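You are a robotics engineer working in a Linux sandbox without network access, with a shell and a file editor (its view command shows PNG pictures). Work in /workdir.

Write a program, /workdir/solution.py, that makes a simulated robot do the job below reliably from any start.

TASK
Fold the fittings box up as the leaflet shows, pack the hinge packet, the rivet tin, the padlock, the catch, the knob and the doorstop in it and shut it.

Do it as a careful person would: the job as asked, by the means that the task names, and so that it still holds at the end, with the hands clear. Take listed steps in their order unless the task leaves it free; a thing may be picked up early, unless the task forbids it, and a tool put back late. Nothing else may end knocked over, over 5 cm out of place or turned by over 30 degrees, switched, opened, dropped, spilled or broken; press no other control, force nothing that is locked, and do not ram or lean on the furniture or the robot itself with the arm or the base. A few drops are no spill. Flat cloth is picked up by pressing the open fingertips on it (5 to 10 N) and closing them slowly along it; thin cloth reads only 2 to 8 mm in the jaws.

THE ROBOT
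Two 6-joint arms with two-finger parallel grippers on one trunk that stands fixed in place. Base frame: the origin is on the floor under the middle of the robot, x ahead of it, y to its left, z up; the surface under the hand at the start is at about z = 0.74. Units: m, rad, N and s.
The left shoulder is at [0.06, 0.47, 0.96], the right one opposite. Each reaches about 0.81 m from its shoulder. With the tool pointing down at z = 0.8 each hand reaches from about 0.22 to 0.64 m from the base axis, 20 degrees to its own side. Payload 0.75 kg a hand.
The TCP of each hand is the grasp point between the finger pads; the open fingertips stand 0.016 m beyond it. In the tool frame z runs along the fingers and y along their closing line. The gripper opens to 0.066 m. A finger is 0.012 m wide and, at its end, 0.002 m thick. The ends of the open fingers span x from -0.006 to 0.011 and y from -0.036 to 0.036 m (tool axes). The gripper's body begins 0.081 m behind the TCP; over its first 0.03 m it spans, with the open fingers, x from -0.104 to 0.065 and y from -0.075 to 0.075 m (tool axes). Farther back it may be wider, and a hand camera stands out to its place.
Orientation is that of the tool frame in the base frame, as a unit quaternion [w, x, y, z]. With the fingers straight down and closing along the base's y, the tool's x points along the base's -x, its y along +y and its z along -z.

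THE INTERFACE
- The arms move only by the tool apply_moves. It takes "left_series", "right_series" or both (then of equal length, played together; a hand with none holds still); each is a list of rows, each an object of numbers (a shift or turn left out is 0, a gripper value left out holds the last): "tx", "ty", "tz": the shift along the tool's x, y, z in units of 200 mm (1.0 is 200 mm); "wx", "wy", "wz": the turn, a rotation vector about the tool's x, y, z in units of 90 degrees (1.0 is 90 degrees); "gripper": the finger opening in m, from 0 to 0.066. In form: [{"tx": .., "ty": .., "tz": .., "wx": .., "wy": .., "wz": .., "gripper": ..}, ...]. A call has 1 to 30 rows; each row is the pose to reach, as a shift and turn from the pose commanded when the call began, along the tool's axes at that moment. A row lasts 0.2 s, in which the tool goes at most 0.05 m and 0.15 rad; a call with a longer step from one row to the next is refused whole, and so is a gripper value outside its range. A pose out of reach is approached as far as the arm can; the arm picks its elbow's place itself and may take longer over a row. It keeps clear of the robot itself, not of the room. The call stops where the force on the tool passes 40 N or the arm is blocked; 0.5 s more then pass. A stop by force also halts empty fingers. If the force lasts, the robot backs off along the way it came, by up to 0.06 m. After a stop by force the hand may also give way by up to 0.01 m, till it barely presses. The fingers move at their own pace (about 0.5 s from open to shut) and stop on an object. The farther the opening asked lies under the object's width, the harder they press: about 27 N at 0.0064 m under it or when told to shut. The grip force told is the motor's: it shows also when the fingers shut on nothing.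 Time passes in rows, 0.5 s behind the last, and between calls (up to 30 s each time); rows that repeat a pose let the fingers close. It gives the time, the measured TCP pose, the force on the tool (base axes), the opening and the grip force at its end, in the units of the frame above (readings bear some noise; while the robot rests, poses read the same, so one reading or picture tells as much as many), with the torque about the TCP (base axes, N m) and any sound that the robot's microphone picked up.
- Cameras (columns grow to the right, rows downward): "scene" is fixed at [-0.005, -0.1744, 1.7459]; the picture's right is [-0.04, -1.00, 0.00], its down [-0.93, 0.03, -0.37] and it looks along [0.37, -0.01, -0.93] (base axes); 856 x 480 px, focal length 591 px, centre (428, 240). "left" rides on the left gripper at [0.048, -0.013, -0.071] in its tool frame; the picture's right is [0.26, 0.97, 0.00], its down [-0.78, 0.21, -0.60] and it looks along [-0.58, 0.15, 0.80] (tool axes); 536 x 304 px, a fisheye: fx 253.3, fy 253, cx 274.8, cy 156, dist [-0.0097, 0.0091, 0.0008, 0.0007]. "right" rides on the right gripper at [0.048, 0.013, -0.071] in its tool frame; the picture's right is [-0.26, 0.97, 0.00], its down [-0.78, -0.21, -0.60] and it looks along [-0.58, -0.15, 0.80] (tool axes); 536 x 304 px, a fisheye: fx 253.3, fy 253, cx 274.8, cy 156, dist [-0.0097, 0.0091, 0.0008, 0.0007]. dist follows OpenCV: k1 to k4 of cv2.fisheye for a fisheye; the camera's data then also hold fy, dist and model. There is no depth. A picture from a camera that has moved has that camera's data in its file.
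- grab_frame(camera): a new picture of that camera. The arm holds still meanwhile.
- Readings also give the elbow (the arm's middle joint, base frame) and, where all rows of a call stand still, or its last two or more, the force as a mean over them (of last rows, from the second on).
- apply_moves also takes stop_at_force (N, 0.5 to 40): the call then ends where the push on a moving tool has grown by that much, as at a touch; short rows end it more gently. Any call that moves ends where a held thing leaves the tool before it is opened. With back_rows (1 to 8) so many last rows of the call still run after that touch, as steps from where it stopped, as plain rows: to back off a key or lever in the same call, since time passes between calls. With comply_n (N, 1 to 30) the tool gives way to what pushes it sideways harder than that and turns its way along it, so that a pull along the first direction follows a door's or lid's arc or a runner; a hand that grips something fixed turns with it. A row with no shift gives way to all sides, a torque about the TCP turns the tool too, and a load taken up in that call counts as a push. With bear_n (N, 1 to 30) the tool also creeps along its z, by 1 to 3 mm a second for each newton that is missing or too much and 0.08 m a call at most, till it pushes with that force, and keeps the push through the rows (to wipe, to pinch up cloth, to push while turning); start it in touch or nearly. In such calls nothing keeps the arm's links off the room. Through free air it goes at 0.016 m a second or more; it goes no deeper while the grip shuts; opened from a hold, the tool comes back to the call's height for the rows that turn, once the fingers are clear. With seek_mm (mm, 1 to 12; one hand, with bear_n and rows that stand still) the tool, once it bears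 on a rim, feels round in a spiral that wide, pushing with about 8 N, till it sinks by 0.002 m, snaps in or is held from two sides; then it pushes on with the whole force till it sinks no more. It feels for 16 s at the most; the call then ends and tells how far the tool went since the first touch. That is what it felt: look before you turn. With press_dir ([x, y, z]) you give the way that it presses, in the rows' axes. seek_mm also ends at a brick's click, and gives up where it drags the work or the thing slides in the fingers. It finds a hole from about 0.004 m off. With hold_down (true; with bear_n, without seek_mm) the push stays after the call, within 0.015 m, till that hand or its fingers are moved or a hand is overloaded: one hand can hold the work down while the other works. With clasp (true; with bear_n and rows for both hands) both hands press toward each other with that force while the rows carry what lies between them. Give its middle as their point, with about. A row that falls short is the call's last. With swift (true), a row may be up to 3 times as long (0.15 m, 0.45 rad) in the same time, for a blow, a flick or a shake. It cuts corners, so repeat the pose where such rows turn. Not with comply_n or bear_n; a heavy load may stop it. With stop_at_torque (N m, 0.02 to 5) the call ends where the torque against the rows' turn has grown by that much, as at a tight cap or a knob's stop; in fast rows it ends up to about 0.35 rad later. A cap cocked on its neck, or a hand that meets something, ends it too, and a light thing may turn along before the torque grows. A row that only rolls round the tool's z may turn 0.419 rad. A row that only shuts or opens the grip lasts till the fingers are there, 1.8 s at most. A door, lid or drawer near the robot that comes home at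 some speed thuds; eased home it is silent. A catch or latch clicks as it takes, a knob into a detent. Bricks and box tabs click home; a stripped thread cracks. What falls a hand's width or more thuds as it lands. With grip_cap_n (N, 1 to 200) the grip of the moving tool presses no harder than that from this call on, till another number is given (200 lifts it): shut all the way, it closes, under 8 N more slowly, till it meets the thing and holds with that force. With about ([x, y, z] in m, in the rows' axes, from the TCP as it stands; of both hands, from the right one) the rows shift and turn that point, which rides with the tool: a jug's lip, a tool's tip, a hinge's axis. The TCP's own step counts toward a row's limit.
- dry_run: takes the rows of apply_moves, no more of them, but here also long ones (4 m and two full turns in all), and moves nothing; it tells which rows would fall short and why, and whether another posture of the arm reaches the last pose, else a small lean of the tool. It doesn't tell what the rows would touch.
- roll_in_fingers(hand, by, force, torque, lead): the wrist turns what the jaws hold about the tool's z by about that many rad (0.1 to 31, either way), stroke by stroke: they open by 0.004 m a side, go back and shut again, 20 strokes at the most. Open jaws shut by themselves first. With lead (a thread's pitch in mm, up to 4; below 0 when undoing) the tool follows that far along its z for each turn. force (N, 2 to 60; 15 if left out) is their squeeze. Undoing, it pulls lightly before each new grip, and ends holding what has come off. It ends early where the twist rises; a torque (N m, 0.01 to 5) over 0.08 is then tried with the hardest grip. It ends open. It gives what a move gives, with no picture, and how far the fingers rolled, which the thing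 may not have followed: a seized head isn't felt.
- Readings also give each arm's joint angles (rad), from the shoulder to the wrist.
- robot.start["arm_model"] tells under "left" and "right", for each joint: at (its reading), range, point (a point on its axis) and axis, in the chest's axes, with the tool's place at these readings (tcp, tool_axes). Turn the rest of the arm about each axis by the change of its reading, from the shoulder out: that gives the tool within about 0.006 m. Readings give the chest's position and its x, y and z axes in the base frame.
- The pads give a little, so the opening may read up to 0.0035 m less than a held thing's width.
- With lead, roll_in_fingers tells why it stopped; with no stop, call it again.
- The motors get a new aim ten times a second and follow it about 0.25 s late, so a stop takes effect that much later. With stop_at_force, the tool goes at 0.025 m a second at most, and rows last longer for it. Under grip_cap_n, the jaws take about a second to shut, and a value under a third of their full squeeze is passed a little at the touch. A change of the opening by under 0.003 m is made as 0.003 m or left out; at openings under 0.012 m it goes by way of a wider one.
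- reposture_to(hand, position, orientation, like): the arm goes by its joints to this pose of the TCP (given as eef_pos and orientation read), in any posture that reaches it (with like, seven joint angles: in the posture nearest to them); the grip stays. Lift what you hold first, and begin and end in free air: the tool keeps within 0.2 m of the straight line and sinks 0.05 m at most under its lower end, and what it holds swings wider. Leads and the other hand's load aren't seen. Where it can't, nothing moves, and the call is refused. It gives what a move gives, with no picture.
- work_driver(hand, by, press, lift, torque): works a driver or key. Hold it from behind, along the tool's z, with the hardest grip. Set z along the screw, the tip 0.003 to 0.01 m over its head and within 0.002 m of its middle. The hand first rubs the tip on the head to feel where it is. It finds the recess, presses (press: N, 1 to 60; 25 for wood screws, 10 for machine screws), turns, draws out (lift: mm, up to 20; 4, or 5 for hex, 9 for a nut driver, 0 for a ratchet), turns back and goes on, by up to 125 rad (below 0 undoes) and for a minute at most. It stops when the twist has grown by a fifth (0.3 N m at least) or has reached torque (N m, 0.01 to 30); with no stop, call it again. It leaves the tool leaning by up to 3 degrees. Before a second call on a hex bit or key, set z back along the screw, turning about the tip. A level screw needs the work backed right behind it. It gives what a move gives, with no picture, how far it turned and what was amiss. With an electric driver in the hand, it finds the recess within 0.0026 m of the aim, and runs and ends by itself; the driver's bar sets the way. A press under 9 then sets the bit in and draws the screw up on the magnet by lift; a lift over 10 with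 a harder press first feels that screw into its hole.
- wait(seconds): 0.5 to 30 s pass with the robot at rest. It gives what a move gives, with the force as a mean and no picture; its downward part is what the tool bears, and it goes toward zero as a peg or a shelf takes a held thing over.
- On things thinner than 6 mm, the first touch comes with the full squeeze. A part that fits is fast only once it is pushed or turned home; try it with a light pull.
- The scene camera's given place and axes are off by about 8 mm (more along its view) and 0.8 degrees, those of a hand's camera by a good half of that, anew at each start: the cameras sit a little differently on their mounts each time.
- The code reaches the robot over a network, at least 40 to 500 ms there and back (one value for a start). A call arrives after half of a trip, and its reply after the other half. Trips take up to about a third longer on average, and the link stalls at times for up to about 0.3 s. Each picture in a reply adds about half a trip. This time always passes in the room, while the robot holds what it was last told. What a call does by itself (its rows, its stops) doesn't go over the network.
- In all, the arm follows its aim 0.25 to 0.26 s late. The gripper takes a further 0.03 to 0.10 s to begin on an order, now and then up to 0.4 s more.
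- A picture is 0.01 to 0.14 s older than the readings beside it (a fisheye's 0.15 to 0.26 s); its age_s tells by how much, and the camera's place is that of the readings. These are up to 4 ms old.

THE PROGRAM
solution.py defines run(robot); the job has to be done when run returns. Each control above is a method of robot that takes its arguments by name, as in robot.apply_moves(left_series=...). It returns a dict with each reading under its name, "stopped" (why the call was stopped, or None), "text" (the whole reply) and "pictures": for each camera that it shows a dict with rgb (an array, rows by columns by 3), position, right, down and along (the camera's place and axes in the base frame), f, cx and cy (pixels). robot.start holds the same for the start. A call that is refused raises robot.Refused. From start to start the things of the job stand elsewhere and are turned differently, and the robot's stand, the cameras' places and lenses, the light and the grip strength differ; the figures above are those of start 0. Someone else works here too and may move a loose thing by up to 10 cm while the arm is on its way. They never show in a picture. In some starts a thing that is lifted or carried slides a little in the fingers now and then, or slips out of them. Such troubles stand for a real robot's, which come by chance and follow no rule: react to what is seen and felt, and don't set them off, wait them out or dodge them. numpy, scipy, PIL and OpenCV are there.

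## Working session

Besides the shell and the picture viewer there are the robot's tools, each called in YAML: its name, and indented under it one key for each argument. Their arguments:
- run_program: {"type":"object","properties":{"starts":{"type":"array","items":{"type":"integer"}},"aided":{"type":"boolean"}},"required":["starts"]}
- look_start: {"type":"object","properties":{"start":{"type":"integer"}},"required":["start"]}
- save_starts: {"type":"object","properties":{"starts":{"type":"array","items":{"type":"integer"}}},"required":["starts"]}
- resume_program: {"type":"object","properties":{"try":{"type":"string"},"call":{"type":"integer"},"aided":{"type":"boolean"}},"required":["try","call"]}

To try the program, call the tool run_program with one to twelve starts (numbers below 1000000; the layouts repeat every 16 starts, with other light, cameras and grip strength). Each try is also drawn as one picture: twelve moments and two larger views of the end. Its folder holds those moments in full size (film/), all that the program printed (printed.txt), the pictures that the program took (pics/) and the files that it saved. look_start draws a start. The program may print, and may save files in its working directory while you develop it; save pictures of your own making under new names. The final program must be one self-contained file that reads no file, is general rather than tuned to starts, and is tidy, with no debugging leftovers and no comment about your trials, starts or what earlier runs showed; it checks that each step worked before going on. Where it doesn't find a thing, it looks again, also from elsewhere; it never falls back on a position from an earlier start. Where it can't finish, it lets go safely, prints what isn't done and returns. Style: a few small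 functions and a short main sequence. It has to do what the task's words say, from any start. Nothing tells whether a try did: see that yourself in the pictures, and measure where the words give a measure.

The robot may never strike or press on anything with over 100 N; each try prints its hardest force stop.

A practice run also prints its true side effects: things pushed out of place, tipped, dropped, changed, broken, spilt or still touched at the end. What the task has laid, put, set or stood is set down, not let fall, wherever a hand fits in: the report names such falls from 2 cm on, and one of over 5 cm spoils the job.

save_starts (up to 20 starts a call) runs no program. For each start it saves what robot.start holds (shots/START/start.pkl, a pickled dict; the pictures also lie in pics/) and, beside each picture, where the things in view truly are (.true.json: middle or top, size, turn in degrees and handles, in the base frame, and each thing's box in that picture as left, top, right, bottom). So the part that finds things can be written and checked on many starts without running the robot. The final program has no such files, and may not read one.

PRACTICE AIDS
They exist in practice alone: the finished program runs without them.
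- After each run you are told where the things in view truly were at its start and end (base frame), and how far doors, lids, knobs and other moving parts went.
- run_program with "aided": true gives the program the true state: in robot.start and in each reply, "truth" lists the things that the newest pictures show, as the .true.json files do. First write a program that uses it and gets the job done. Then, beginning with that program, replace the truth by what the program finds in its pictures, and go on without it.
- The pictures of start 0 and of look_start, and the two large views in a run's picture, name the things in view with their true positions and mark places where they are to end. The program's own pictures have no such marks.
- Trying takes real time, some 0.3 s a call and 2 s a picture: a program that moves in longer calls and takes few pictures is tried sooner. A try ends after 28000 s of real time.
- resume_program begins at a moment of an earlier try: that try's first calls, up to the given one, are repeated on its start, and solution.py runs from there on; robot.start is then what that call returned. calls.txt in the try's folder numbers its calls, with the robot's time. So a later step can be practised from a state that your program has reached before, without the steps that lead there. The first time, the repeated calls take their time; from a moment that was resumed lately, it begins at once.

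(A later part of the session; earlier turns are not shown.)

```bash
cd /workdir; cat src/e_*.py src/f_*.py
```

```text
# ---------------------------------------------------------------- finding things

CELL = 2.5
MAP = np.stack(np.meshgrid(np.arange(130, 800, CELL), np.arange(-720, 720, CELL), BENCH, indexing='ij'), -1)[:, :, 0]
Fitting = namedtuple('Fitting', 'shape width grip turns spot')


def block(length, width, low, high):
    return vec(*product((-length / 2, length / 2), (-width / 2, width / 2), (low, high)))


def disc(diameter, *heights):
    return vec(*((diameter / 2 * np.cos(a), diameter / 2 * np.sin(a), z) for a in np.arange(16) * np.pi / 8
                 for z in heights))


SHACKLE, RIDGE = block(24, 24, 5, 11) + (27, 0, 0), block(46, 18, 3, 16)
# Each fitting's corners, its width and what the jaws read across it, the turn after which it looks the same again
# (0 if round), and its spot in the box.
FITTINGS = {
    'hinge packet': Fitting(block(79, 25, 0, 20), 25, 24, 180, (-52, -20)),
    'rivet tin': Fitting(disc(39, 0, 20), 39, 38, 0, (52, -33)),
    'padlock': Fitting(block(30, 34, 0, 16), 34, 33, 360, (-2, -25)),
    'catch': Fitting(np.vstack([block(46, 28, 0, 3), RIDGE]), 28, 18, 180, (52, 22)),
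    'knob': Fitting(np.vstack([disc(20, 0), disc(30, 15, 21), disc(22, 24)]), 30, 26, 0, (-52, 41)),
    'doorstop': Fitting(np.vstack([disc(34, 0), disc(29, 22)]), 34, 29, 0, (-2, 37))}


def placed(shape, place):
    """A shape's points when it stands at (x, y, z, yaw)."""
    return shape @ yawed(place[3]).T + place[:3]


def grown(mask, by):
    return cv2.distanceTransform(np.uint8(~mask), cv2.DIST_L2, 5) <= by / CELL


def footprint(name):
    """Points that fill a fitting."""
    shape = np.vstack([FITTINGS[name].shape] + [SHACKLE] * (name == 'padlock'))
    return np.vstack([shape * t + corner * (1 - t) for corner in shape[::1 + len(shape) // 9] for t in (0.15, 0.3, 0.5, 1)])


def cell(points):
    return np.round((points[:, :2] - MAP[0, 0, :2]) / CELL).astype(int)


def cells(points):
    """The map's cells that points lie over."""
    mask, (i, j) = np.zeros(MAP.shape[:2], bool), cell(points).T
    keep = (i >= 0) & (i < mask.shape[0]) & (j >= 0) & (j < mask.shape[1])
    mask[i[keep], j[keep]] = True
    return mask


def covered(view, points):
    """The map's cells that a surface, given by its points, hides in a view."""
    return ~grown(~grown(cells(view.on_level(view.pixels(points), BENCH)), 9), 9)


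def search_box(view, box, hinges):
    """Finds the box anywhere on the bench, by its card being brighter and more tan than what surrounds it."""
    pixels = view.pixels(MAP)
    card, seen = view.sample(view.bright + 3 * np.minimum(view.tan, 0.7), pixels), view.shows(pixels)
    card = np.where(seen, np.clip(card - np.median(card[seen]), -0.5, 0.9), 0.2).astype(np.float32)
    guesses = []
    for yaw in range(-180, 180, 4):
        trial = Box(450, 0, yaw, box.angles)
        shape = covered(view, trial.surface())
        rim = grown(shape, 25) & ~shape
        left, top, width, height = cv2.boundingRect(np.uint8(rim))
        pattern = np.float32(shape / shape.sum() - rim / rim.sum())[top:top + height, left:left + width]
        match = cv2.matchTemplate(cv2.copyMakeBorder(card, 40, 40, 40, 40, cv2.BORDER_CONSTANT), pattern, cv2.TM_CCORR)
        _, score, _, (column, row) = cv2.minMaxLoc(match)
        trial.place[:2] += (vec(row - top, column - left) - 40) * CELL
        guesses.append((score, trial))
    guesses = [guess for _, guess in sorted(guesses, key=lambda g: -g[0])[:6]]
    return best(fit_box(guess, [view], 12, hinges, (8, 5, 3, 1.5, 1)) for guess in guesses)


def tints(colour):
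    """How much each pixel looks like each fitting, from its colour against the bench's."""
    light, yellow, red = np.moveaxis(colour + np.float32((0, 0.22, 0.13)), -1, 0)
    grey = ramp(np.hypot(yellow, 1.5 * red), 0.23, 0.11)
    return {'hinge packet': ramp(yellow, -0.08, -0.2),
            'rivet tin': ramp(red, -0.03, -0.11) * ramp(abs(yellow - 0.07), 0.22, 0.14),
            'padlock': ramp(yellow - 2.6 * red, 0.15, 0.35) * ramp(yellow + 0.6 * light, 0.38, 0.52),
            'catch': grey * ramp(light, 0.05, 0.25),
            'knob': ramp(red, 0.5, 0.75),
            'doorstop': grey * ramp(light, -0.1, -0.25),
            'steel': grey}


def locate(view, name, place):
    """Fits a fitting's shape to a picture near a place. Gives the place and how well it fits, up to 1."""
    fitting = FITTINGS[name]
    ring = view.pixels(placed(np.vstack([disc(size, 0) for size in (60, 80, 100, 120)]), place))
    if view.shows(ring).sum() < 10:
        return place, 0
    colours = view.sample(view.colour, ring)[view.shows(ring)]
    woody = colours[:, 2] >= np.percentile(colours[:, 2], 30)
    left, top, width, height = cv2.boundingRect(np.int32(np.clip(ring, 0, vec(*view.free.shape[::-1]) - 1)))
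    window = np.s_[top:top + height, left:left + width]
    tint, seen = tints(view.colour[window] - np.median(colours[woody], 0)), view.free[window] > 0
    own = np.maximum(tint[name], tint['catch'] * 0.8) if name in ('hinge packet', 'rivet tin') else tint[name]

    def area(shape, place):
        return cv2.fillConvexPoly(np.zeros(seen.shape, np.uint8), view.hull(placed(shape, place)) - (left, top), 1) > 0

    def shaded(place):
        return area(RIDGE, place) & ~area(RIDGE[1::2], place) if name == 'catch' else ~seen

    def overlap(place):
        body, dim = area(fitting.shape, place) & seen, shaded(place)
        total = (own - 0.45)[body & ~dim].sum() + 0.25 * own[body & dim].sum()
        return total + (tint['steel'][area(SHACKLE, place) & seen].sum() if name == 'padlock' else 0)

    for step in (8, 8, 4, 4, 2, 2, 1, 1, 0.5):
        place = max((place + vec(x, y, 0, 0) * step for x, y in product((0, -1, 1), repeat=2)), key=overlap)
        turns = range(0, fitting.turns, 15) if step > 2 else vec(0, -2, 2) * step
        if fitting.turns:
            place = max((place + vec(0, 0, 0, turn) for turn in turns), key=overlap)
    whole = area(fitting.shape, place)
    body, rim = whole & seen, area(fitting.shape + 9 * unit(fitting.shape * (1, 1, 0)), place) & ~whole & seen
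    if body.sum() < 0.5 * cv2.contourArea(view.hull(placed(fitting.shape, place))) or not rim.any():
        return place, 0
    body &= ~shaded(place)
    return place, min(own[body].mean(), 2.5 * tint[name][body].mean()) - 1.5 * max(own[rim].mean() - 0.1, 0)


def opened(mask, by):
    """A mask without its parts that are narrower than twice some length."""
    return grown(~grown(~mask, by), by)


def around(image):
    """The mean of a map between 25 and 50 mm from each cell."""
    outer, inner = (cv2.blur(np.float32(image), (size, size)) for size in (41, 21))
    return (41 ** 2 * outer - 21 ** 2 * inner) / (41 ** 2 - 21 ** 2)


def find_boards(white):
    """Points on each leaflet's board and stand. A board leans back by 30 degrees from its lower edge."""
    sheets = np.uint8(grown(~grown(~grown(white, 3), 7), 11))
    for outline in cv2.findContours(sheets, cv2.RETR_EXTERNAL, cv2.CHAIN_APPROX_NONE)[0]:
        if cv2.contourArea(outline) * CELL ** 2 < 8000:
            continue
        corners = MAP[tuple(cv2.approxPolyDP(cv2.convexHull(outline), 2, True)[:, 0, ::-1].T)]
        edges = [(a, b) for a, b in zip(corners, np.roll(corners, -1, 0)) if abs(unit(b - a)[1]) > 0.9]
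        a, b = min(edges, key=lambda edge: (edge[0] + edge[1])[0] - norm(edge[1] - edge[0]) / 2, default=corners[:2])
        a, b = sorted((a, b), key=lambda end: abs(end[1]))
        along = unit(b - a)
        back = np.cross(along, UP) * np.sign(along[1])
        foot = np.linspace(a - 5 * along, a + (max(norm(b - a), 418) + 5) * along, 54)
        yield from (foot + back * d + UP * 1.73 * d for d in range(0, 155, 4))
        yield from (foot[[0, -1]] + back * d + UP * z for d in range(0, 200, 8) for z in range(0, int(1.7 * d), 8))


class Room:
    """The bench as a picture shows it: where it is bare, the leaflets' boards and the clutter of other things."""

    def __init__(self, view, box):
        pixels, card = view.pixels(MAP), covered(view, box.surface())
        colour, seen = view.sample(view.colour, pixels), view.shows(pixels)
        self.view, self.wood = view, np.median(colour[grown(card, 60) & ~grown(card, 12) & seen], 0)
        light, yellow, red = cv2.split(cv2.GaussianBlur(colour, (0, 0), 1.2) - self.wood)
        white = seen & (light > 0.1) & (np.hypot(yellow + 0.2, 2 * red + 0.24) < 0.12)
        self.boards = np.vstack([MAP[-1, -1], *find_boards(white)])
        self.hidden = ~seen | covered(view, self.boards)
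        plain = (np.hypot(*np.gradient(light)) < 0.045) & (np.hypot(yellow, 2 * red) < 0.13)
        _, patches, sizes, _ = cv2.connectedComponentsWithStats(np.uint8(opened(plain & ~self.hidden & ~card, 12)))
        self.bare = (patches > 0) & (sizes[patches, cv2.CC_STAT_AREA] * CELL ** 2 > 8000)
        outline = cv2.convexHull(np.argwhere(self.bare)[:, ::-1])
        self.bench = cv2.fillConvexPoly(np.zeros(seen.shape, np.uint8), outline, 1) > 0
        self.clutter = opened(~(plain | grown(card | self.hidden, 10) | grown(~self.bench, 8)), 4)

    def solids(self, places):
        """Points on the boards and on all clutter but the fittings at these places."""
        fittings = [covered(self.view, placed(footprint(name), place)) for name, place in places.items()]
        others = opened(self.clutter & ~grown(np.any([self.clutter & False, *fittings], 0), 12), 5)
        feet = MAP[::3, ::3][others[::3, ::3]]
        points = np.vstack([feet + UP * z for z in (8, 22, 36, 50)] + [self.boards[:1]])
        behind = self.view.on_level(self.view.pixels(points), BENCH)
        return np.vstack([self.boards, points[View.sample(np.uint8(others), cell(behind)[:, ::-1]) > 0]])

    def crop(self, view, but):
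        """Hides all that a view shows beside the bench, but for a thing given by its points."""
        points = view.on_level(np.indices(view.free.shape[::-1]).T.reshape(-1, 2), BENCH)
        spots = np.clip(cell(points)[:, ::-1], -9, 9999).reshape(*view.free.shape, 2)
        bench = view.sample(np.uint8(grown(self.bench, 8)), spots, cv2.INTER_NEAREST)
        view.free &= cv2.dilate(cv2.fillConvexPoly(bench, view.hull(but), 1), np.ones((15, 15)))
        return view

    def find(self, name, view):
        """Searches a view of the bench for a fitting. Gives its place and how well it fits."""
        pixels = view.pixels(MAP + UP * 15)
        colour, hidden = view.sample(view.colour, pixels), ~view.shows(pixels) | covered(view, self.boards)
        colour -= self.wood if view is self.view else np.median(colour[self.bare & ~hidden], 0)
        colour[..., 0] -= cv2.medianBlur(np.uint8(np.clip(colour[..., 0] * 80 + 128, 0, 255)), 41) / 80 - 1.6
        tint = tints(colour)[name] * ~hidden
        crowd = around(np.maximum(self.clutter, 0.5 * (~self.bench | self.hidden)))
        hope = (cv2.GaussianBlur(tint, (0, 0), 4) - around(tint)) * (1 - crowd) * grown(self.bench, 25)
        found = [(None, 0)]
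        for _ in range(4):
            peak = np.unravel_index(hope.argmax(), hope.shape)
            if hope[peak] > 0.1:
                place, score = locate(view, name, vec(*MAP[peak], 0))
                found.append((place, score * (1 - crowd[peak])))
            hope[grown(cells(MAP[peak][None]), 35)] = 0
        dbg(found=found[1:])
        return max(found, key=lambda pair: pair[1])
# ---------------------------------------------------------------- moving

def between(a, b, t):
    """The pose that lies a part t of the way from pose a to pose b."""
    return a[0] + (b[0] - a[0]) * t, a[1] @ rotation(rotation_vector(a[1].T @ b[1]) * t)


def strides(a, b, step, turn):
    """How many steps of some length and turn lie between two poses."""
    return max(norm(b[0] - a[0]) / step, norm(rotation_vector(a[1].T @ b[1])) / turn)


def paced(rows):
    """Each arm's rows, with more put in wherever a step would be longer than the robot allows."""
    result = {arm: [arm.command] for arm in rows}
    for moment in zip(*rows.values()):
        legs = [(series, series[-1], row) for series, row in zip(result.values(), moment)]
        count = 1 + int(max(strides(a, b, 48, 0.145) for _, a, b in legs))
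        for series, a, b in legs:
            series += [(*between(a, b, (k + 1) / count), b[2]) for k in range(count)]
    return {arm: series[1:] for arm, series in result.items()}


class Rig:
    """Moves the two arms."""

    def __init__(self, robot):
        self.robot, self.reply, self.clicks = robot, robot.start, 0
        self.left, self.right = self.arms = Arm('left', robot.start), Arm('right', robot.start)

    def other(self, arm):
        return self.right if arm is self.left else self.left

    def call(self, control, **arguments):
        try:
            reply = getattr(self.robot, control)(**arguments)
        except self.robot.Refused as refusal:
            raise Failed(f'a call was refused: {refusal}')
        self.clicks += ''.join(re.findall('heard.*', reply['text'])).count('click')
        if 'time_s' in reply:
            self.reply = reply
            for arm in self.arms:
                arm.read(reply)
        return reply

    def wait(self, seconds):
        self.call('wait', seconds=seconds)

    def anchor(self, arm):
        """Sends the last command as an absolute pose, since the rows only ever tell the way on from it."""
        x, y, z, w = Rotation.from_matrix(arm.command[1]).as_quat().tolist()
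        self.call('reposture_to', hand=arm.name, position=(arm.command[0] / 1000).tolist(), orientation=[w, x, y, z],
                  like=self.reply[arm.name + '_joint angles'])

    def play(self, rows, **options):
        """Sends rows for one arm or both, 30 at a time."""
        while any(rows.values()):
            rows = paced(rows)
            reply = self.call('apply_moves', **options, **{
                arm.name + '_series': arm.series(series[:30]) for arm, series in rows.items()})
            ended = re.search(r'(?:stopped in|out of reach.*?) row (\d+)', reply['text'])
            done, count = int(ended.group(1)) if ended else 30, max(map(len, rows.values()))
            for arm, series in rows.items():
                arm.command = series[:done][-1]
            if 'now the measured one' in reply['text']:
                rows = {arm: rows.get(arm, [arm.command] * count) for arm in self.arms}
                for arm in self.arms:
                    arm.command = arm.told
            if 'left the tool' in (reply['stopped'] or '') and not any(len(arm.cargo) for arm in self.arms):
                done = max(done - 1, 1)  # it was only card that slid out of a pinch
            elif reply['stopped'] or ended:
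                for arm in self.arms:
                    arm.rest()
                raise Failed(reply['stopped'] or 'a pose was out of reach')
            rows = {arm: series[done:] for arm, series in rows.items()}

    def move(self, arm, *goals, also=(), step=25, turn=0.11, hold=0, **options):
        """Moves in straight lines through the goals, and the other arm in step with it through its own."""
        paths = {arm: goals, self.other(arm): also} if also else {arm: goals}
        rows = {mover: [] for mover in paths}
        for k in range(len(goals)):
            legs = {mover: (mover.goal, path[min(k, len(path) - 1)]) for mover, path in paths.items()}
            count = max(max(strides(a, b, step, turn), norm(b.push - a.push) / 6, 1) for a, b in legs.values())
            for mover, (a, b) in legs.items():
                for t in np.linspace(0, 1, int(count + 1.99))[1:]:
                    q = mover.solve(Goal(*between(a, b, t)))[0]
                    rows[mover].append(mover.row(q, b.width, a.push + (b.push - a.push) * t))
                mover.goal = b
        self.play({mover: series + series[-1:] * hold for mover, series in rows.items()}, **options)

    def grip(self, arm, width, rows=4, **options):
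        self.move(arm, arm.goal.opened(width), hold=rows - 1, **options)

    def settle(self, arm, tolerance=1.5):
        """Corrects the command, by a few newtons at most, until the fingertips have got to their goal."""
        limit = 6 * LEVERS / STIFFNESS
        for _ in range(3):
            if norm(arm.tip - arm.goal.tip) < tolerance:
                return
            error = np.where(abs(arm.target - arm.joints) > 0.0015, arm.target - arm.joints, 0)
            arm.bias = np.clip(arm.bias + error * np.where(np.sign(error) * arm.sense > 0.5, 1, 0.5), -limit, limit)
            arm.sense = np.where(error, np.sign(error), arm.sense)
            self.move(arm, arm.goal)

    def route(self, arm, goal, obstacles):
        """Joint angles to pass on the way to a goal: the shortest of some raised and widened ways that is clear."""
        tree, others = cKDTree(obstacles), self.other(arm).balls(whole=True)

        def clearance(q, width):
            balls = arm.balls(q, width)
            room = min((tree.query(balls[:, :3])[0] - balls[:, 3]).min(), headroom(balls).min())
            return min(room, gap(balls, others) - 8), balls[0, :3]

        def via(end, height, shift=(0, 0)):
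            tip = vec(*end.tip[:2] + vec(*shift) * (1, arm.side), max(end.tip[2], BENCH + height))
            return np.clip(arm.solve(end._replace(tip=tip))[0], *(LIMITS + (0.12, -0.12)).T + arm.offsets)

        def danger(way):
            worst = 0
            for k, (a, b) in enumerate(zip(way, way[1:])):
                for t in np.linspace(0, 1, int(abs(b - a) @ LEVERS / 30) + 2)[1:]:
                    clear, place = clearance(a + (b - a) * t, goal.width if k else arm.goal.width)
                    worst = max(worst, min(20, *(c - 3 + 0.2 * norm(place - p) for c, p in ends)) - clear)
            return worst

        first, last = arm.target, arm.solve(goal)[0]
        ends = clearance(first, arm.goal.width), clearance(last, goal.width)
        ways = [[first, first, last]] + [
            [first, via(arm.goal, height), via(arm.goal, height, shift), via(goal, height, shift), via(goal, height), last]
            for height in (70, 110, 160, 220, 290) for shift in ((0, 0), (-50, 0), (0, 90), (-50, 180))]
        tried = []
        for way in sorted(ways, key=lambda way: (abs(np.diff(way, axis=0)) @ LEVERS).sum()):
            tried.append((danger(way), way))
            if not tried[-1][0]:
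                break
        worst, way = min(tried, key=lambda pair: pair[0])
        dbg(route=(arm.name, len(tried), worst, [round(c) for c, _ in ends]))
        if worst > 25:
            raise Failed('no way is clear')
        return way

    def swing(self, arm, way, goal):
        """Moves by the joints along a way to a goal."""
        rows, arm.bias = [], np.zeros(6)
        for k, (a, b) in enumerate(zip(way, way[1:])):
            poses = [arm.forward(q)[:2] for q in np.linspace(a, b, 9)]
            pace = max(strides(*leg, 35, 0.125) for leg in zip(poses, poses[1:]))
            if pace > 0.005 or k == len(way) - 2:
                steps = np.linspace(a, b, int(max(8 * pace, abs(b - a).max() / 0.2)) + 2)[1:]
                rows += [arm.row(q, goal.width if k else arm.goal.width) for q in (*steps, b)]
        arm.goal = goal
        self.play({arm: rows})
```

```bash
cd /workdir; cat src/g_*.py src/h_*.py
```

```text
# ---------------------------------------------------------------- looking

Sighting = namedtuple('Sighting', 'arm reading told seen weight round')
ERRORS = np.r_[np.tile(np.repeat((0.05, 0.05, 6, 0.008), 3), 2), np.repeat((8, 0.014), 3)]
WIDE = (34, 24, 16, 10, 6, 4, 2.5, 1.5, 1)
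ANY_ANGLE = range(1, 112, 9)
WALLS = ('far side', 'near side', 'far front ear', 'near front ear', 'front', 'top', 'inner')


class Job(Rig):
    """The robot, and what it knows of its own errors, the box, the fittings and the room."""

    def __init__(self, robot):
        super().__init__(robot)
        self.box, self.room, self.places, self.stowed = Box(0, 0), None, {}, set()
        self.solids, self.locked = np.zeros((1, 3)), False
        self.unsure = {}  # the hinges being worked on, and the angles that a mishap may leave them at
        self.errors, self.sightings, self.rounds = np.zeros(30), [], []

    def camera(self, arm, reading, told, errors):
        """The true pose of an arm's camera, or of the scene camera."""
        if arm is None:
            return told[0] + errors[24:27], told[1] @ rotation(errors[27:30])
        return arm.correct(*told, reading, *errors[12 * self.arms.index(arm):][:12].reshape(2, 6))

    def view(self, arm=None):
        """A new picture from an arm's camera, or from the scene camera."""
        name = arm.name if arm else 'scene'
        view = View(self.call('grab_frame', camera=name)['pictures'][name])
        view.position, view.axes = self.camera(arm, arm and arm.reading, view.told, self.errors)
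        if arm and arm.holding:
            view.doubt = 2, 0.02
        elif not self.sightings:
            view.doubt = 8, 0.014
        for each in self.arms:
            if each is arm:
                view.hide_fingers(arm.position, arm.axes, arm.width)
            else:
                view.hide_balls(each.balls(whole=True))
        return view

    def sight(self, arm=None):
        """Notes where a camera sees itself over the flat blank, and calibrates anew."""
        view = self.view(arm)
        view.doubt = 8, 0.05 if arm else 0.014
        fit = best(fit_box(self.box, [view], 0.01, scales=WIDE[k:]) for k in range(4))
        dbg(sight=(arm, view, fit))
        if fit.share < 0.36:
            return False
        error = fit.cameras[0]
        seen = self.box.local(view.position + error[:3]), self.box.axes.T @ view.axes @ rotation(error[3:])
        spread = fit.spread[3:, 3:] + np.diag(np.repeat((0.7, 0.003 if arm else 0.0005), 3) ** 2)
        weight = np.linalg.inv(np.linalg.cholesky(spread))
        self.sightings.append(Sighting(arm, arm and arm.reading, view.told, seen, weight, len(self.rounds) - 1))
        self.calibrate()
        return True

    def calibrate(self):
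        """Finds the errors, and the blank's place in each round, that agree best with all sightings."""
        def misfit(x):
            misses = [x[:30] / ERRORS]
            for s in self.sightings:
                position, axes = self.camera(s.arm, s.reading, s.told, x)
                box = Box(*x[30 + 3 * s.round:][:3])
                miss = s.weight @ np.r_[position - box.point(s.seen[0]), rotation_vector(s.seen[1].T @ box.axes.T @ axes)]
                misses.append(miss / (1 + miss @ miss / 50) ** 0.35)
            return np.concatenate(misses)
        scale = np.r_[ERRORS, np.tile((8, 8, 1), len(self.rounds))]
        x = least_squares(misfit, np.concatenate([self.errors, *self.rounds]), x_scale=scale, max_nfev=6).x
        dbg(misfit=misfit(x))
        self.errors, self.rounds = x[:30], list(x[30:].reshape(-1, 3))
        self.box.place = self.rounds[-1].copy()
        for arm, offsets in zip(self.arms, x[:24].reshape(2, 12)[:, :6]):
            arm.target, arm.offsets = arm.target + offsets - arm.offsets, offsets
            arm.read(self.reply)
            position, axes = arm.forward(arm.target)[:2]
            arm.goal = arm.goal._replace(tip=position + axes @ TIP, axes=axes)

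    def loose(self, doubt):
        """The hinges that may have moved since they were last seen."""
        return {name: doubt for name, angle in self.box.angles.items() if angle and not (self.locked and name in WALLS)}

    def look(self, *arms, scan=(), shift=4, views=()):
        """Fits the box anew to the hands' pictures. scan names the hinges to measure, and the angles to try."""
        views = [*views, *map(self.view, arms)]
        guesses, free = self.box.variants(dict(scan)), dict.fromkeys(hinges_of(scan), 7)
        loose = {**self.loose(3), **free}
        if len(guesses) > 3:
            rough = [fit_box(guess, views, shift, free, scales=(6, 2.5)) for guess in guesses]
            guesses = [fit.box for fit in sorted(rough, key=lambda fit: -fit.score)[:3]]
        fit = best(fit_box(guess, views, shift, loose, scales=(6, 3, 1.5, 1)) for guess in guesses)
        if fit.share < 0.33 or shift > 4:
            fit = best([fit, *(fit_box(fit.box, views, 12, loose, scales=WIDE[k:]) for k in range(4))])
        dbg(look=(arms, scan, fit))
        if fit.share < 0.2:
            raise Failed('the box is not where it was expected')
        self.box = Box(*fit.box.place, {**self.box.angles, **{name: fit.box.angle(name) for name in free}})

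    def packed(self, name):
        """Whether a fitting has been set down in the box, or has slipped out of the fingers into it."""
        place = self.box.local(self.places.get(name, np.zeros(4))[:3])
        return name in self.stowed or self.locked and (abs(place[:2]) < (92, 68)).all()

    def obstacles(self, but=None):
        """Points on everything that the arms must keep clear of."""
        fittings = [placed(footprint(name), place) for name, place in self.places.items() if name != but]
        return np.vstack([self.box.surface(), self.solids, *fittings])

    def travel(self, arm, goal):
        """Takes an arm to a goal through free air. The other one makes room unless it is holding the box."""
        if goal is not arm.park and not self.other(arm).holding:
            self.park(self.other(arm))
        if arm.ease(goal) < -3:
            raise Failed('a pose is out of reach')
        self.swing(arm, self.route(arm, goal, self.obstacles()), goal)

    def park(self, *arms):
        for arm in arms or self.arms:
            if norm(arm.goal.tip - arm.park.tip) > 60:
                self.travel(arm, arm.park)


# ---------------------------------------------------------------- getting ready

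def survey(job):
    """Finds the box, the room and the loose fittings in a picture of the whole bench."""
    job.park()
    for arm in job.arms:
        job.anchor(arm)
    view, loose = job.view(), job.loose(6)
    fit = best([search_box(view, job.box, loose), fit_box(job.box, [view], 6, loose)])
    for key, angles in job.unsure.items():
        free = dict.fromkeys(hinges_of([key]), 7)
        other = best(fit_box(guess, [view], 3, free, (4, 2, 1)) for guess in fit.box.variants({key: angles}))
        fit = best([fit, fit_box(other.box, [view], 6, loose)])
    if fit.share < 0.3:
        raise Failed('the box is not in sight')
    view.adjust(fit.cameras[0])
    job.box, job.room = fit.box, Room(view, fit.box)
    job.places = {name: place for name, place in job.places.items() if job.packed(name)}
    for name in FITTINGS.keys() - job.stowed:
        place, score = job.room.find(name, view)
        dbg(item=(name, place, score))
        if score > (0.6 if job.packed(name) else 0.4):
            job.places[name] = place
    job.solids = job.room.solids(job.places)
    dbg(look=((), None, fit))


def viewpoint(job, arm, azimuth, lean, roll, target=None):
    """A free pose with this orientation from which the arm's camera looks at the box or a target, if there is one."""
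    axes, solids = tool(azimuth * arm.side, lean) @ yawed(roll * arm.side), cKDTree(job.obstacles())
    for z, v, u in product((0, 50), (90, 0, 150, -90, -170), (0, -60, 60)):
        aim = job.box.point((u, v * arm.side - 50 * (arm is job.right), z)) if target is None else target + (u, 0, z)
        goal = Goal(aim - axes @ (-100, 0, 115), axes)
        q, ease = arm.solve(goal)
        balls = arm.balls(q)
        if ease > 20 and min((solids.query(balls[:, :3])[0] - balls[:, 3]).min(), headroom(balls).min()) > 40:
            return goal


def calibrate(job, orientations):
    """Calibrates both arms and the scene camera by looking at the flat blank from several sides."""
    survey(job)
    earlier = list(job.sightings)
    job.rounds.append(job.box.place.copy())
    try:
        job.sight()
        for arm in job.arms:
            for goal in filter(None, (viewpoint(job, arm, *orientation) for orientation in orientations)):
                job.travel(arm, goal)
                job.sight(arm)
            if sum(sighting.arm is arm for sighting in job.sightings) < 2:
                raise Failed(f'the {arm.name} camera does not find the box')
        survey(job)
        if norm(job.box.place - job.rounds[-1]) > 6:
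            raise Failed('the box has moved')
    except Failed:
        job.sightings = earlier
        job.rounds.pop()
        raise


def inspect(job):
    """Measures the hinges that were being worked on, from pictures taken all round."""
    views = [job.room.view]
    for arm, azimuth in product(job.arms, (-80, 0)):
        if goal := viewpoint(job, arm, azimuth, 10, 0):
            job.travel(arm, goal)
            views.append(job.view(arm))
    for key in [*job.unsure, *[*job.unsure][:-1]]:
        job.look(views=views, scan={key: [job.box.angle(key), *job.unsure[key]]})
# ---------------------------------------------------------------- carrying fittings

Plan = namedtuple('Plan', 'arm take put place')


def grasp(name, place, turn, lean, tilt=0):
    """The open fingers round a fitting, turned against its length, leaning along and tilted across the jaws."""
    axes, width = tool(place[3] + turn, lean), FITTINGS[name].width + 24
    tip = place[:3] + UP * (6 + 0.3 * abs(tilt)) - 4.5 * axes[:, 0] + 6 * axes[:, 2] * (1, 1, 0)
    return Goal(tip, rotation(yawed(place[3] + turn)[:, 0] * np.radians(tilt)) @ axes, width)


def plan(job, name, targets):
    """The way to take a fitting and put it on one of some targets that leaves the most room and reach to spare."""
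    fitting, tree = FITTINGS[name], cKDTree(job.obstacles(but=name))

    def spare(arm, goal):
        ease = arm.ease(goal, goal.backed(45))
        if ease < 0:
            return -100
        balls = np.vstack([arm.balls(arm.solve(end)[0], goal.width) for end in (goal, goal.backed(25))])
        room = tree.query(balls[:, :3])[0] - balls[:, 3] - 10 * (balls[:, 3] > 20)
        return min(ease, room.min() + 6, headroom(balls)[balls[:, 3] > 20].min() - 10, 12)

    found = [(-np.inf, None)]
    for arm, lean in product(job.arms, range(0, 41, 8)):
        takes = [(spare(arm, goal) - abs(tilt) / 3, turn, goal)
                 for turn in range(0, 360, 180 if fitting.turns else 20)
                 for tilt in ((0, -10, 10, -20, 20) if fitting.turns else (0,))
                 for goal in [grasp(name, job.places[name], turn, lean, tilt)]]
        for worth, turn, take in sorted(takes, key=lambda option: -option[0])[:4]:
            for place, cost in targets if worth > -15 else ():
                put = grasp(name, place, turn * bool(fitting.turns), lean).opened(fitting.width + 9)
                twist = norm(rotation_vector(take.axes.T @ put.axes))
                if worth + 12 - lean / 8 - cost - twist > max(value for value, _ in found):
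                    found.append((worth + spare(arm, put) - lean / 8 - cost - twist, Plan(arm, take, put, place)))
    value, chosen = max(found, key=lambda option: option[0])
    dbg(plan=(name, value, chosen))
    return chosen if value > -15 else None


def sweep(job, name):
    """Looks for a fitting with the hands' cameras."""
    least = 0.45
    for arm, y in product(job.arms, (130, 300, 470)):
        if least < 0.7 and (goal := viewpoint(job, arm, 0, 0, 0, vec(430, y * arm.side, BENCH + 40))):
            job.travel(arm, goal)
            place, score = job.room.find(name, job.view(arm))
            dbg(item=(name, place, score))
            if score > least:
                job.places[name], least = place, score
    job.solids = job.room.solids(job.places)


def approach(job, name, targets):
    """Hovers over a fitting until the hand's camera has seen it where it is to be taken. Gives the plan."""
    searches = cycle((lambda: survey(job), lambda: sweep(job, name)))
    for _ in range(8):
        if name not in job.places:
            next(searches)()
            continue
        if not (chosen := plan(job, name, targets)):
            raise Failed(f'the {name} is out of reach')
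        arm, expected = chosen.arm, job.places[name]
        job.travel(arm, chosen.take.backed(45))
        job.settle(arm)
        view = job.room.crop(job.view(arm), placed(footprint(name), expected))
        job.places[name], score = locate(view, name, expected)
        change = job.places[name] - expected
        dbg(item=(name, job.places[name], score))
        if score < 0.5:
            del job.places[name]
        elif norm(change[:2]) < 6 and abs(np.sin(np.radians(change[3]))) < 0.12:
            return chosen._replace(take=chosen.take.shifted(change[:3]))
    raise Failed(f'the {name} was not found')


def check_grip(arm, name):
    if not 10 < arm.width < FITTINGS[name].width + 7:
        raise Failed(f'the {name} is not in the fingers')


def set_down(job, arm, name, put):
    """Lifts the gripped fitting, takes it over a place, lowers it there and lets go of it."""
    arm.goal = arm.goal.opened(0)
    job.move(arm, arm.goal.raised(40), step=15)
    check_grip(arm, name)
    job.travel(arm, put.raised(65).opened(0))
    job.settle(arm, 2)
    check_grip(arm, name)
    job.move(arm, put.raised(8).opened(0), step=15)
    job.settle(arm, 2)
    job.move(arm, put.raised(-1).opened(0), step=4)
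    check_grip(arm, name)
    arm.cargo = arm.cargo[:0]
    job.grip(arm, max(arm.width + 9, put.width))
    job.move(arm, arm.goal.raised(25), arm.goal.raised(65), step=15)


def carry(job, name, targets):
    """Picks a fitting up and sets it down on one of some targets. If that goes wrong, it puts it back."""
    arm, take, put, place = approach(job, name, targets)
    job.move(arm, take.backed(20), take, step=12)
    job.settle(arm)
    job.grip(arm, 0, 6)
    dbg(held=(name, arm.width))
    check_grip(arm, name)
    body = placed(FITTINGS[name].shape * 0.75, job.places.pop(name))
    arm.cargo = np.c_[(body - arm.position) @ arm.axes, np.full(len(body), 8)]
    try:
        set_down(job, arm, name, put)
    except Failed:
        if len(arm.cargo) and arm.width > 10:
            set_down(job, arm, name, take)
        raise
    finally:
        arm.cargo = arm.cargo[:0]
        job.places[name] = vec(*arm.tip[:2], *place[2:])
    job.places[name] = place


def bare_spots(job, name, keep_free, near):
    """Targets on bare bench for a fitting, each with a cost that grows with its distance from a point."""
    free = job.room.bare & ~keep_free & ~grown(cells(job.obstacles(but=name)), 5)
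    room = cv2.distanceTransform(np.uint8(free), cv2.DIST_L2, 5) * CELL - norm(footprint(name)[:, :2], axis=1).max()
    cost = norm(MAP - near, axis=2) / 25 - np.minimum(room, 20) / 4 + np.where(room < 4, 1000, 0)
    spots = []
    while len(spots) < 14 and cost.min() < 500:
        spots.append((MAP.reshape(-1, 3)[cost.argmin()], cost.min()))
        cost[norm(MAP - spots[-1][0], axis=2) < 45] = 1000
    return [(vec(*spot, yaw), cost - spots[0][1]) for spot, cost in spots for yaw in range(0, 360, 45)]


def clear_way(job, places):
    """Moves the fittings that lie where the box will be slid, on its way to some places, aside."""
    way = [job.box.place, *places]
    steps = np.vstack([np.linspace(a, b, 12) for a, b in zip(way, way[1:])])
    finger = Box(*places[-1]).point(vec((0, -320, 0), (0, -335, 0)))  # where one goes under the flap
    swept = grown(cells(np.vstack([finger, *(Box(*place, job.box.angles).surface() for place in steps)])), 25)
    for name in FITTINGS:
        if name in job.places and (cells(placed(footprint(name), job.places[name])) & swept).any():
            carry(job, name, bare_spots(job, name, grown(swept, 8), job.places[name][:3]))


def pack(job, name):
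    """Puts a fitting on its spot in the box, by way of a nearer place on the bench if the hand needs that."""
    def spots():
        return [(vec(*job.box.point((*FITTINGS[name].spot, 3)), job.box.place[2] + turn), 0) for turn in (90, -90)]

    if name in job.places and not plan(job, name, spots()):
        near = vec(400, 330 * np.sign(job.places[name][1]), BENCH)
        carry(job, name, bare_spots(job, name, grown(cells(job.box.surface()), 50), near))
    carry(job, name, spots())
    job.stowed.add(name)
```

```bash
cd /workdir; cat src/i_*.py
```

```text
# ---------------------------------------------------------------- holding and dragging the box

class Hold(namedtuple('Hold', 'spot azimuth lean width push', defaults=(90, 45, 40, (0, 0, -19)))):
    """How a hand presses on the box. At azimuth 90 its fingers lean toward the other arm."""

    def goal(self, box, arm):
        return at(box, self.spot, tool(-self.azimuth * arm.side, self.lean), self.width)


ON_BASE = Hold((0, -5, 3))
BEHIND_BASE = Hold((0, -55, 3), width=OPEN)
ON_LID = Hold((0, -155, 3))
ON_FRONT_WALL = Hold((0, 69, 55), push=(0, -3, -15))


def let_go(job, *arms):
    """Takes the hands off the box."""
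    arms = [arm for arm in arms or job.arms if arm.holding]
    for arm in arms:
        arm.holding, arm.steady = None, False
    if arms:
        paths = [[arm.goal.eased(), arm.goal.raised(25)] for arm in arms]
        job.move(arms[0], *paths[0], also=paths[1] if paths[1:] else ())


def press(job, arm, how, firmly=False):
    """Sets a hand's fingertips on the box."""
    job.travel(arm, how.goal(job.box, arm).raised(35))
    job.look(arm)
    goal = how.goal(job.box, arm)
    job.move(arm, goal.raised(6))
    job.settle(arm, 3)
    job.move(arm, goal, goal.pushing(job.box.axes @ how.push * 0.75), step=3)
    arm.holding, arm.steady, arm.sense = how, firmly, arm.sense * (not firmly)
    job.move(arm, goal.pushing(job.box.axes @ how.push))


def hold(job, arm, how):
    """Holds the box down with one hand."""
    if arm.holding != how:
        let_go(job)
        press(job, arm, how, firmly=True)


def light_hold(job, arm, spots, place):
    """The hold on one of some spots that has the most reach and room both where the box is and at another place."""
    def spare(how, box):
        q, ease = arm.solve(how.goal(box, arm))
        balls, card = arm.balls(q, how.width), box.surface()
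        distances = cKDTree(np.vstack([job.solids, card[card[:, 2] > BENCH + 6]])).query(balls[:, :3])[0]
        return min(ease, (distances - balls[:, 3]).min(), headroom(balls)[balls[:, 3] > 30].min() - 20, 30)

    holds = [Hold((*spot, 3), azimuth, lean, 50, (0, 0, -8)) for spot in spots for azimuth in (90, 60, 120) for lean in (15, 30, 45)]
    return max(holds, key=lambda how: min(spare(how, job.box), spare(how, Box(*place, job.box.angles))))


def drag(job, place):
    """Slides the box over the bench to a place, with both hands pressed lightly on it."""
    def miss():
        return norm((job.box.place - place) * (1.2, 0.8, 3))

    def path(arm):
        start = arm.goal
        goals = [Goal(stage.point(job.box.local(start.tip)), stage.axes @ job.box.axes.T @ start.axes, *start[2:])
                 for stage in (Box(*p) for p in np.linspace(job.box.place, place, 5))]
        return [goal.pushing(3.6 * unit(goals[-1].tip - start.tip)) for goal in goals]

    def finish(arm):
        end = arm.goal
        return [end._replace(tip=end.tip + (end.tip - arm.tip) * (1, 1, 0)), end.eased()]

    for tolerance in (10, 10, 13, 16):
        if miss() < tolerance:
            return
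        let_go(job)
        front = [(0, 105), (-50, 155)] if job.box.angle('front') < 5 else [(0, 10), (0, -30)]
        for arm, spots in zip(job.arms, (front, [(0, -200), (-30, -230), (30, -230), (50, -165)])):
            press(job, arm, light_hold(job, arm, spots, place))
        job.move(job.left, *path(job.left), also=path(job.right), step=12, turn=0.05)
        dbg(state='dragged')
        job.move(job.left, *finish(job.left), also=finish(job.right))
        job.box = Box(*place, job.box.angles)
        let_go(job)
        job.look(*job.arms, shift=12)
    if miss() > 20:
        raise Failed('the box does not slide into place')


# ---------------------------------------------------------------- folding

def spring(length, angle, lever):
    """The force with which a hinge of some length resists being bent."""
    return 1.08 * length * np.radians(max(min(angle, 21), 0.45 * angle)) / lever


class Crease:
    """A panel that lies flat, and the poses in which one fingertip bends it up from behind its free edge."""

    def __init__(self, name, point, reach, length, azimuth, lean, force, scoop=7):
        self.name, self.point, self.reach, self.length = name, vec(*point, SKIN), reach, length
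        self.axis, self.upright = vec(*PANELS[name].axis, 0), tool(azimuth, lean)
        self.outward, self.force, self.scoop = np.cross(UP, self.axis), force, scoop
        self.finger = np.sign(self.upright[:, 1] @ self.outward)

    def axes(self, tilt):
        return rotation(-self.axis * np.radians(tilt)) @ self.upright

    def turned(self, angle):
        return rotation(self.axis * np.radians(angle))

    def goal(self, box, angle, beyond=0, depth=0, behind=1.5, inward=0, lift=0):
        """The finger at the panel's edge, or beyond it, or some depth down its back, pushing inward and lifting."""
        tilt, turn = np.interp(angle, (50, 100), (self.scoop, 25)), self.turned(angle)
        p = self.point + turn @ (self.outward * (self.reach + beyond) - UP * behind)
        p -= depth * self.turned(max(angle, 94 - tilt)) @ self.outward
        return at(box, vec(*p[:2], max(p[2], 0)), self.axes(tilt), OPEN - 36 * ramp(angle, 95, 135), self.finger,
                  turn @ (UP * lift - self.outward * inward))


SIDES = Crease('far side', (96.4, 15), 51.4, 141, -90, 30, 10), Crease('near side', (-96.4, 15), 51.4, 141, -90, 12, 12)
FRONT = Crease('front', (0, 74.1), 105.9, 195, 0, 8, 9, 18)
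FLAP = Crease('flap', (0, -263.3), 42.8, 175, 0, 8, 13)


def pry(job, arm, crease, force):
    """Presses a fingertip against a flat panel's edge and lifts the panel by it, so that it stays off the bench."""
    def goal(angle, **options):
        return crease.goal(job.box, angle, **options)

    def braced(angle, share=1):
        return held.pushing(job.box.axes @ crease.outward * 0.55 * share * force * np.cos(np.radians(angle)))

    def lift(*angles):
        job.move(arm, *(goal(a, behind=1, inward=force, lift=spring(crease.length, a, crease.reach) + 2)
                        for a in angles), also=[braced(a) for a in angles], step=30, hold=6)

    held = job.other(arm).rebase()
    job.travel(arm, goal(0, beyond=5).raised(25))
    job.move(arm, goal(0, beyond=5).raised(7))
    job.settle(arm, 1)
    job.look(arm)
    job.box.angles[crease.name] = 1
    job.move(arm, goal(0, beyond=4).raised(3), goal(0, beyond=4, lift=-4), step=2)
    arm.steady = True
    for share in (0.5, 0.8, 1):
        job.move(arm, goal(0, inward=share * force, lift=-4), also=[braced(0, share)], step=2)
        dbg(state=f'lean{share}')
        if share < 1:  # where the finger has got to tells best where the edge is
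            job.box.place[:2] += (arm.tip - arm.goal.tip)[:2]
            held = held._replace(tip=job.other(arm).tip)
    arm.steady = False
    lift(4, 8, 12, 16, 20)
    dbg(state='20')
    lift(23, 26, 29, 32)
    dbg(state='pried')
    job.move(arm, goal(32), goal(32, beyond=15), also=[held])
    job.look(arm, scan={crease.name: range(1, 32, 6)})


def bend(job, arm, crease, end, dwell):
    """Bends a raised panel over to an angle and keeps it there a while, so that the card takes a set."""
    def pushed(a):
        lift = spring(crease.length, a, crease.reach - 14) * (1 - 0.4 * ramp(a, 90, 150)) + 6 * ramp(a, 150, 172)
        return crease.goal(job.box, a, depth=14, inward=150 / crease.reach * ramp(a, 80, 40), lift=lift)

    start = job.box.angle(crease.name)
    job.travel(arm, crease.goal(job.box, max(start - 12, 30), beyond=15))
    job.settle(arm, 2)
    job.move(arm, crease.goal(job.box, max(start - 12, min(start, 30)), beyond=6, depth=14), step=15)
    job.move(arm, *map(pushed, np.linspace(start, end, int((end - start) / 10) + 2)), step=15)
    job.wait(dwell)
    dbg(state='bent')
    arm.bias, rest = np.zeros(6), 0.58 * end
    job.move(arm, *(crease.goal(job.box, a, depth=14) for a in np.linspace(end, rest - 18, 8)))
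    job.move(arm, arm.goal.raised(35))
    if rest > 70:  # an upright panel is best seen from inside
        job.travel(arm, at(job.box, crease.point - 80 * crease.outward + UP * 85, crease.upright))
    ears = {name: (-5,) for name, panel in PANELS.items() if panel.parent == crease.name and 'ear' in name}
    job.look(*job.arms, scan={crease.name: (start, *rest + np.arange(-28, 15, 7)), **ears})


def fold(job, arm, how, crease, end, dwell, least):
    """Creases a panel, while the other hand holds the box, until it stands at some least angle by itself."""
    hold(job, job.other(arm), how)
    job.unsure, bends = {crease.name: ANY_ANGLE}, 0
    for tries in range(10):
        angle = job.box.angle(crease.name)
        if angle >= least - 4 * max(bends - 1, 0):
            return
        if crease.reach * np.radians(angle) < 7:
            pry(job, arm, crease, crease.force * (1, 1.1, 0.9)[tries % 3])
        else:
            bend(job, arm, crease, min(end + 6 * bends, 172), dwell)
            bends += 1
    raise Failed(f'the {crease.name} does not stay up')


def ear_goal(box, name, angle, width=12, above=0, off=1.5, force=0):
    """The narrowly open fingers astride an ear's end, one of them against its outer face."""
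    su, sv = (1 if 'far' in name else -1), (1 if 'front' in name else -1)
    p, axes = box.on(name, (su * (118.4 + above), sv * 119.7, -off), {name: angle})
    down, along, normal = -su * axes[:, 0], axes[:, 1], axes[:, 2]
    if su > 0:  # on the far side the hand leans away from the leaflet
        out = vec(0.7, -0.7 * sv, 0)
        down = unit(down + 0.22 * (out @ along) * along + 0.18 * max(out @ normal, 0) * normal)
    x = unit(sv * (along - down * (along @ down)))
    return Goal(box.point(p + normal * width / 2), box.axes @ vec(x, np.cross(down, x), down).T, width,
                box.axes @ normal * force)


def fold_ear(job, arm, how, name, end, least):
    """Swings an ear of a standing side wall in, until it stays at some least angle."""
    def goal(*arguments, **options):
        return ear_goal(job.box, name, *arguments, **options)

    hold(job, job.other(arm), how)
    job.unsure = {name: ANY_ANGLE}
    for _ in range(3):
        start = job.box.angle(name)
        if start >= least:
            return
        job.travel(arm, goal(start, 30, above=45, off=15))
        job.settle(arm, 2)
        job.look(arm, scan={name: ()})
        start = job.box.angle(name)
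        job.move(arm, goal(start, 30, off=15), goal(start, off=5))
        job.move(arm, *(goal(a, force=spring(60, a, 48)) for a in np.linspace(start, end, int((end - start) / 7.5) + 1)),
                 step=15, turn=0.14)
        job.wait(6)
        dbg(state='bent')
        arm.bias, rest = np.zeros(6), 0.58 * end
        job.move(arm, *map(goal, np.linspace(end, rest, 6)), goal(rest, 24, off=12), goal(rest, 24, above=60, off=12),
                 turn=0.14)
        job.look(*job.arms, scan={name: (start, *rest + np.arange(-28, 15, 7))})
        end += 5
    if job.box.angle(name) < least - 2:
        raise Failed(f'the {name} does not stay in')


def prefold_wall(job):
    """Takes the half raised front wall between the fingers and turns them, which bends its two upper hinges."""
    def goal(front, tilt, width=8, reach=48, off=2):
        p, _ = job.box.on('front', (0, 74.1 + reach, off), {'front': front})
        return at(job.box, p, FRONT.axes(tilt), width, -FRONT.finger)

    arm, front = job.left, job.box.angle('front')
    hold(job, job.right, BEHIND_BASE)
    job.unsure = dict.fromkeys(('front', 'top', 'inner'), ANY_ANGLE)
    job.travel(arm, goal(front, 90 - front, 30, 125, 15))
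    job.move(arm, goal(front, 90 - front, 30, off=15), goal(front, 90 - front, off=4))
    job.move(arm, *(goal(front + (20 - front) * t, 90 - front + (front - 123) * t) for t in np.linspace(0.2, 1, 5)))
    job.settle(arm, 2)
    job.wait(6)
    dbg(state='bent')
    arm.bias = np.zeros(6)
    job.move(arm, goal(30, -10), goal(40, 0), goal(40, 0, 30, off=10))
    job.move(arm, arm.goal.raised(80))
    job.look(*job.arms, scan={'front': (35, 49), 'top': (50,), 'inner': (3, 18, 33)})


def roll_wall(job):
    """Rolls the inner wall over the ears and down inside, while the other finger pushes the front wall upright."""
    def goal(front, roll, reach=38, off=0, astride=False):
        angles = {'front': front, 'top': min(roll, 90), 'inner': max(roll - 90, 0)}
        p, axes = job.box.on('inner', (0, 131.9 + reach, -SKIN - off), angles)
        tilt = 20 * ramp(roll, 160, 110)
        width = (77 + 33 / np.tan(np.radians(front)) - p[1]) / np.cos(np.radians(tilt)) if astride else OPEN
        return at(job.box, (0, *p[1:]), FRONT.axes(tilt), min(width, OPEN), -FRONT.finger, 2 * axes[:, 2])

    arm, front, roll = job.left, job.box.angle('front'), job.box.angle('top') + job.box.angle('inner')
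    hold(job, job.right, BEHIND_BASE)
    job.unsure = dict.fromkeys(('front', 'top', 'inner'), ANY_ANGLE)
    if roll < 90:
        job.travel(arm, goal(front, roll, 30, 20).raised(20))
        job.move(arm, goal(front, roll, 30, 20))
        job.settle(arm, 2)
        job.move(arm, *(goal(*way) for way in np.linspace((front, roll, 30), (70, 85, 38), 5)), step=15)
        dbg(state='85')
        job.move(arm, goal(72, 100), goal(75, 112), step=10)
    else:
        job.travel(arm, goal(front, min(roll, 150), astride=True).raised(60))
        job.settle(arm, 2)
        job.move(arm, goal(front, min(roll, 150), astride=True), step=10)
    roll = np.clip(roll, 112, 150)
    job.move(arm, *(goal(max(a, front), roll, astride=True) for a in (75, 82, 90)), step=5)
    dbg(state='112')
    job.move(arm, *(goal(90, max(a, roll), astride=True) for a in (120, 135, 150, 160)), step=10)
    dbg(state='160')


def seat_tabs(job):
    """Pinches the inner wall against the front wall and drags it down till its tabs click or it goes no further."""
    def goal(z, width, push=0):
        return at(job.box, (0, max(76, 70 + width / 2) - width / 2, z), FRONT.axes(0), width, push=(0, 0, push))

    arm, clicks, slides = job.left, job.clicks, 0
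    for _ in range(4):
        if job.clicks >= clicks + 2 or slides == 2 or arm.width > 38:
            break
        width = max(arm.width, 15) + 3
        job.grip(arm, width, 3, grip_cap_n=200)
        job.move(arm, goal(11, width), step=3)
        dbg(state='low')
        z = job.box.local(arm.tip)[2]
        job.move(arm, goal(z, width), goal(z, 12), goal(z, 0, 3), hold=8)
        dbg(state='pinched')
        if arm.width < 10.5:
            job.move(arm, goal(z, 0, -18), hold=2)
            job.move(arm, goal(z - 2, 0, -18), hold=15, grip_cap_n=10)
            slides += job.box.local(arm.tip)[2] < z - 4
            dbg(state='dragged')
    job.move(arm, goal(15, max(arm.width + 10, 30)), hold=3, grip_cap_n=200)
    job.move(arm, arm.goal.raised(90))
    return job.clicks >= clicks + 2 or slides == 2
```

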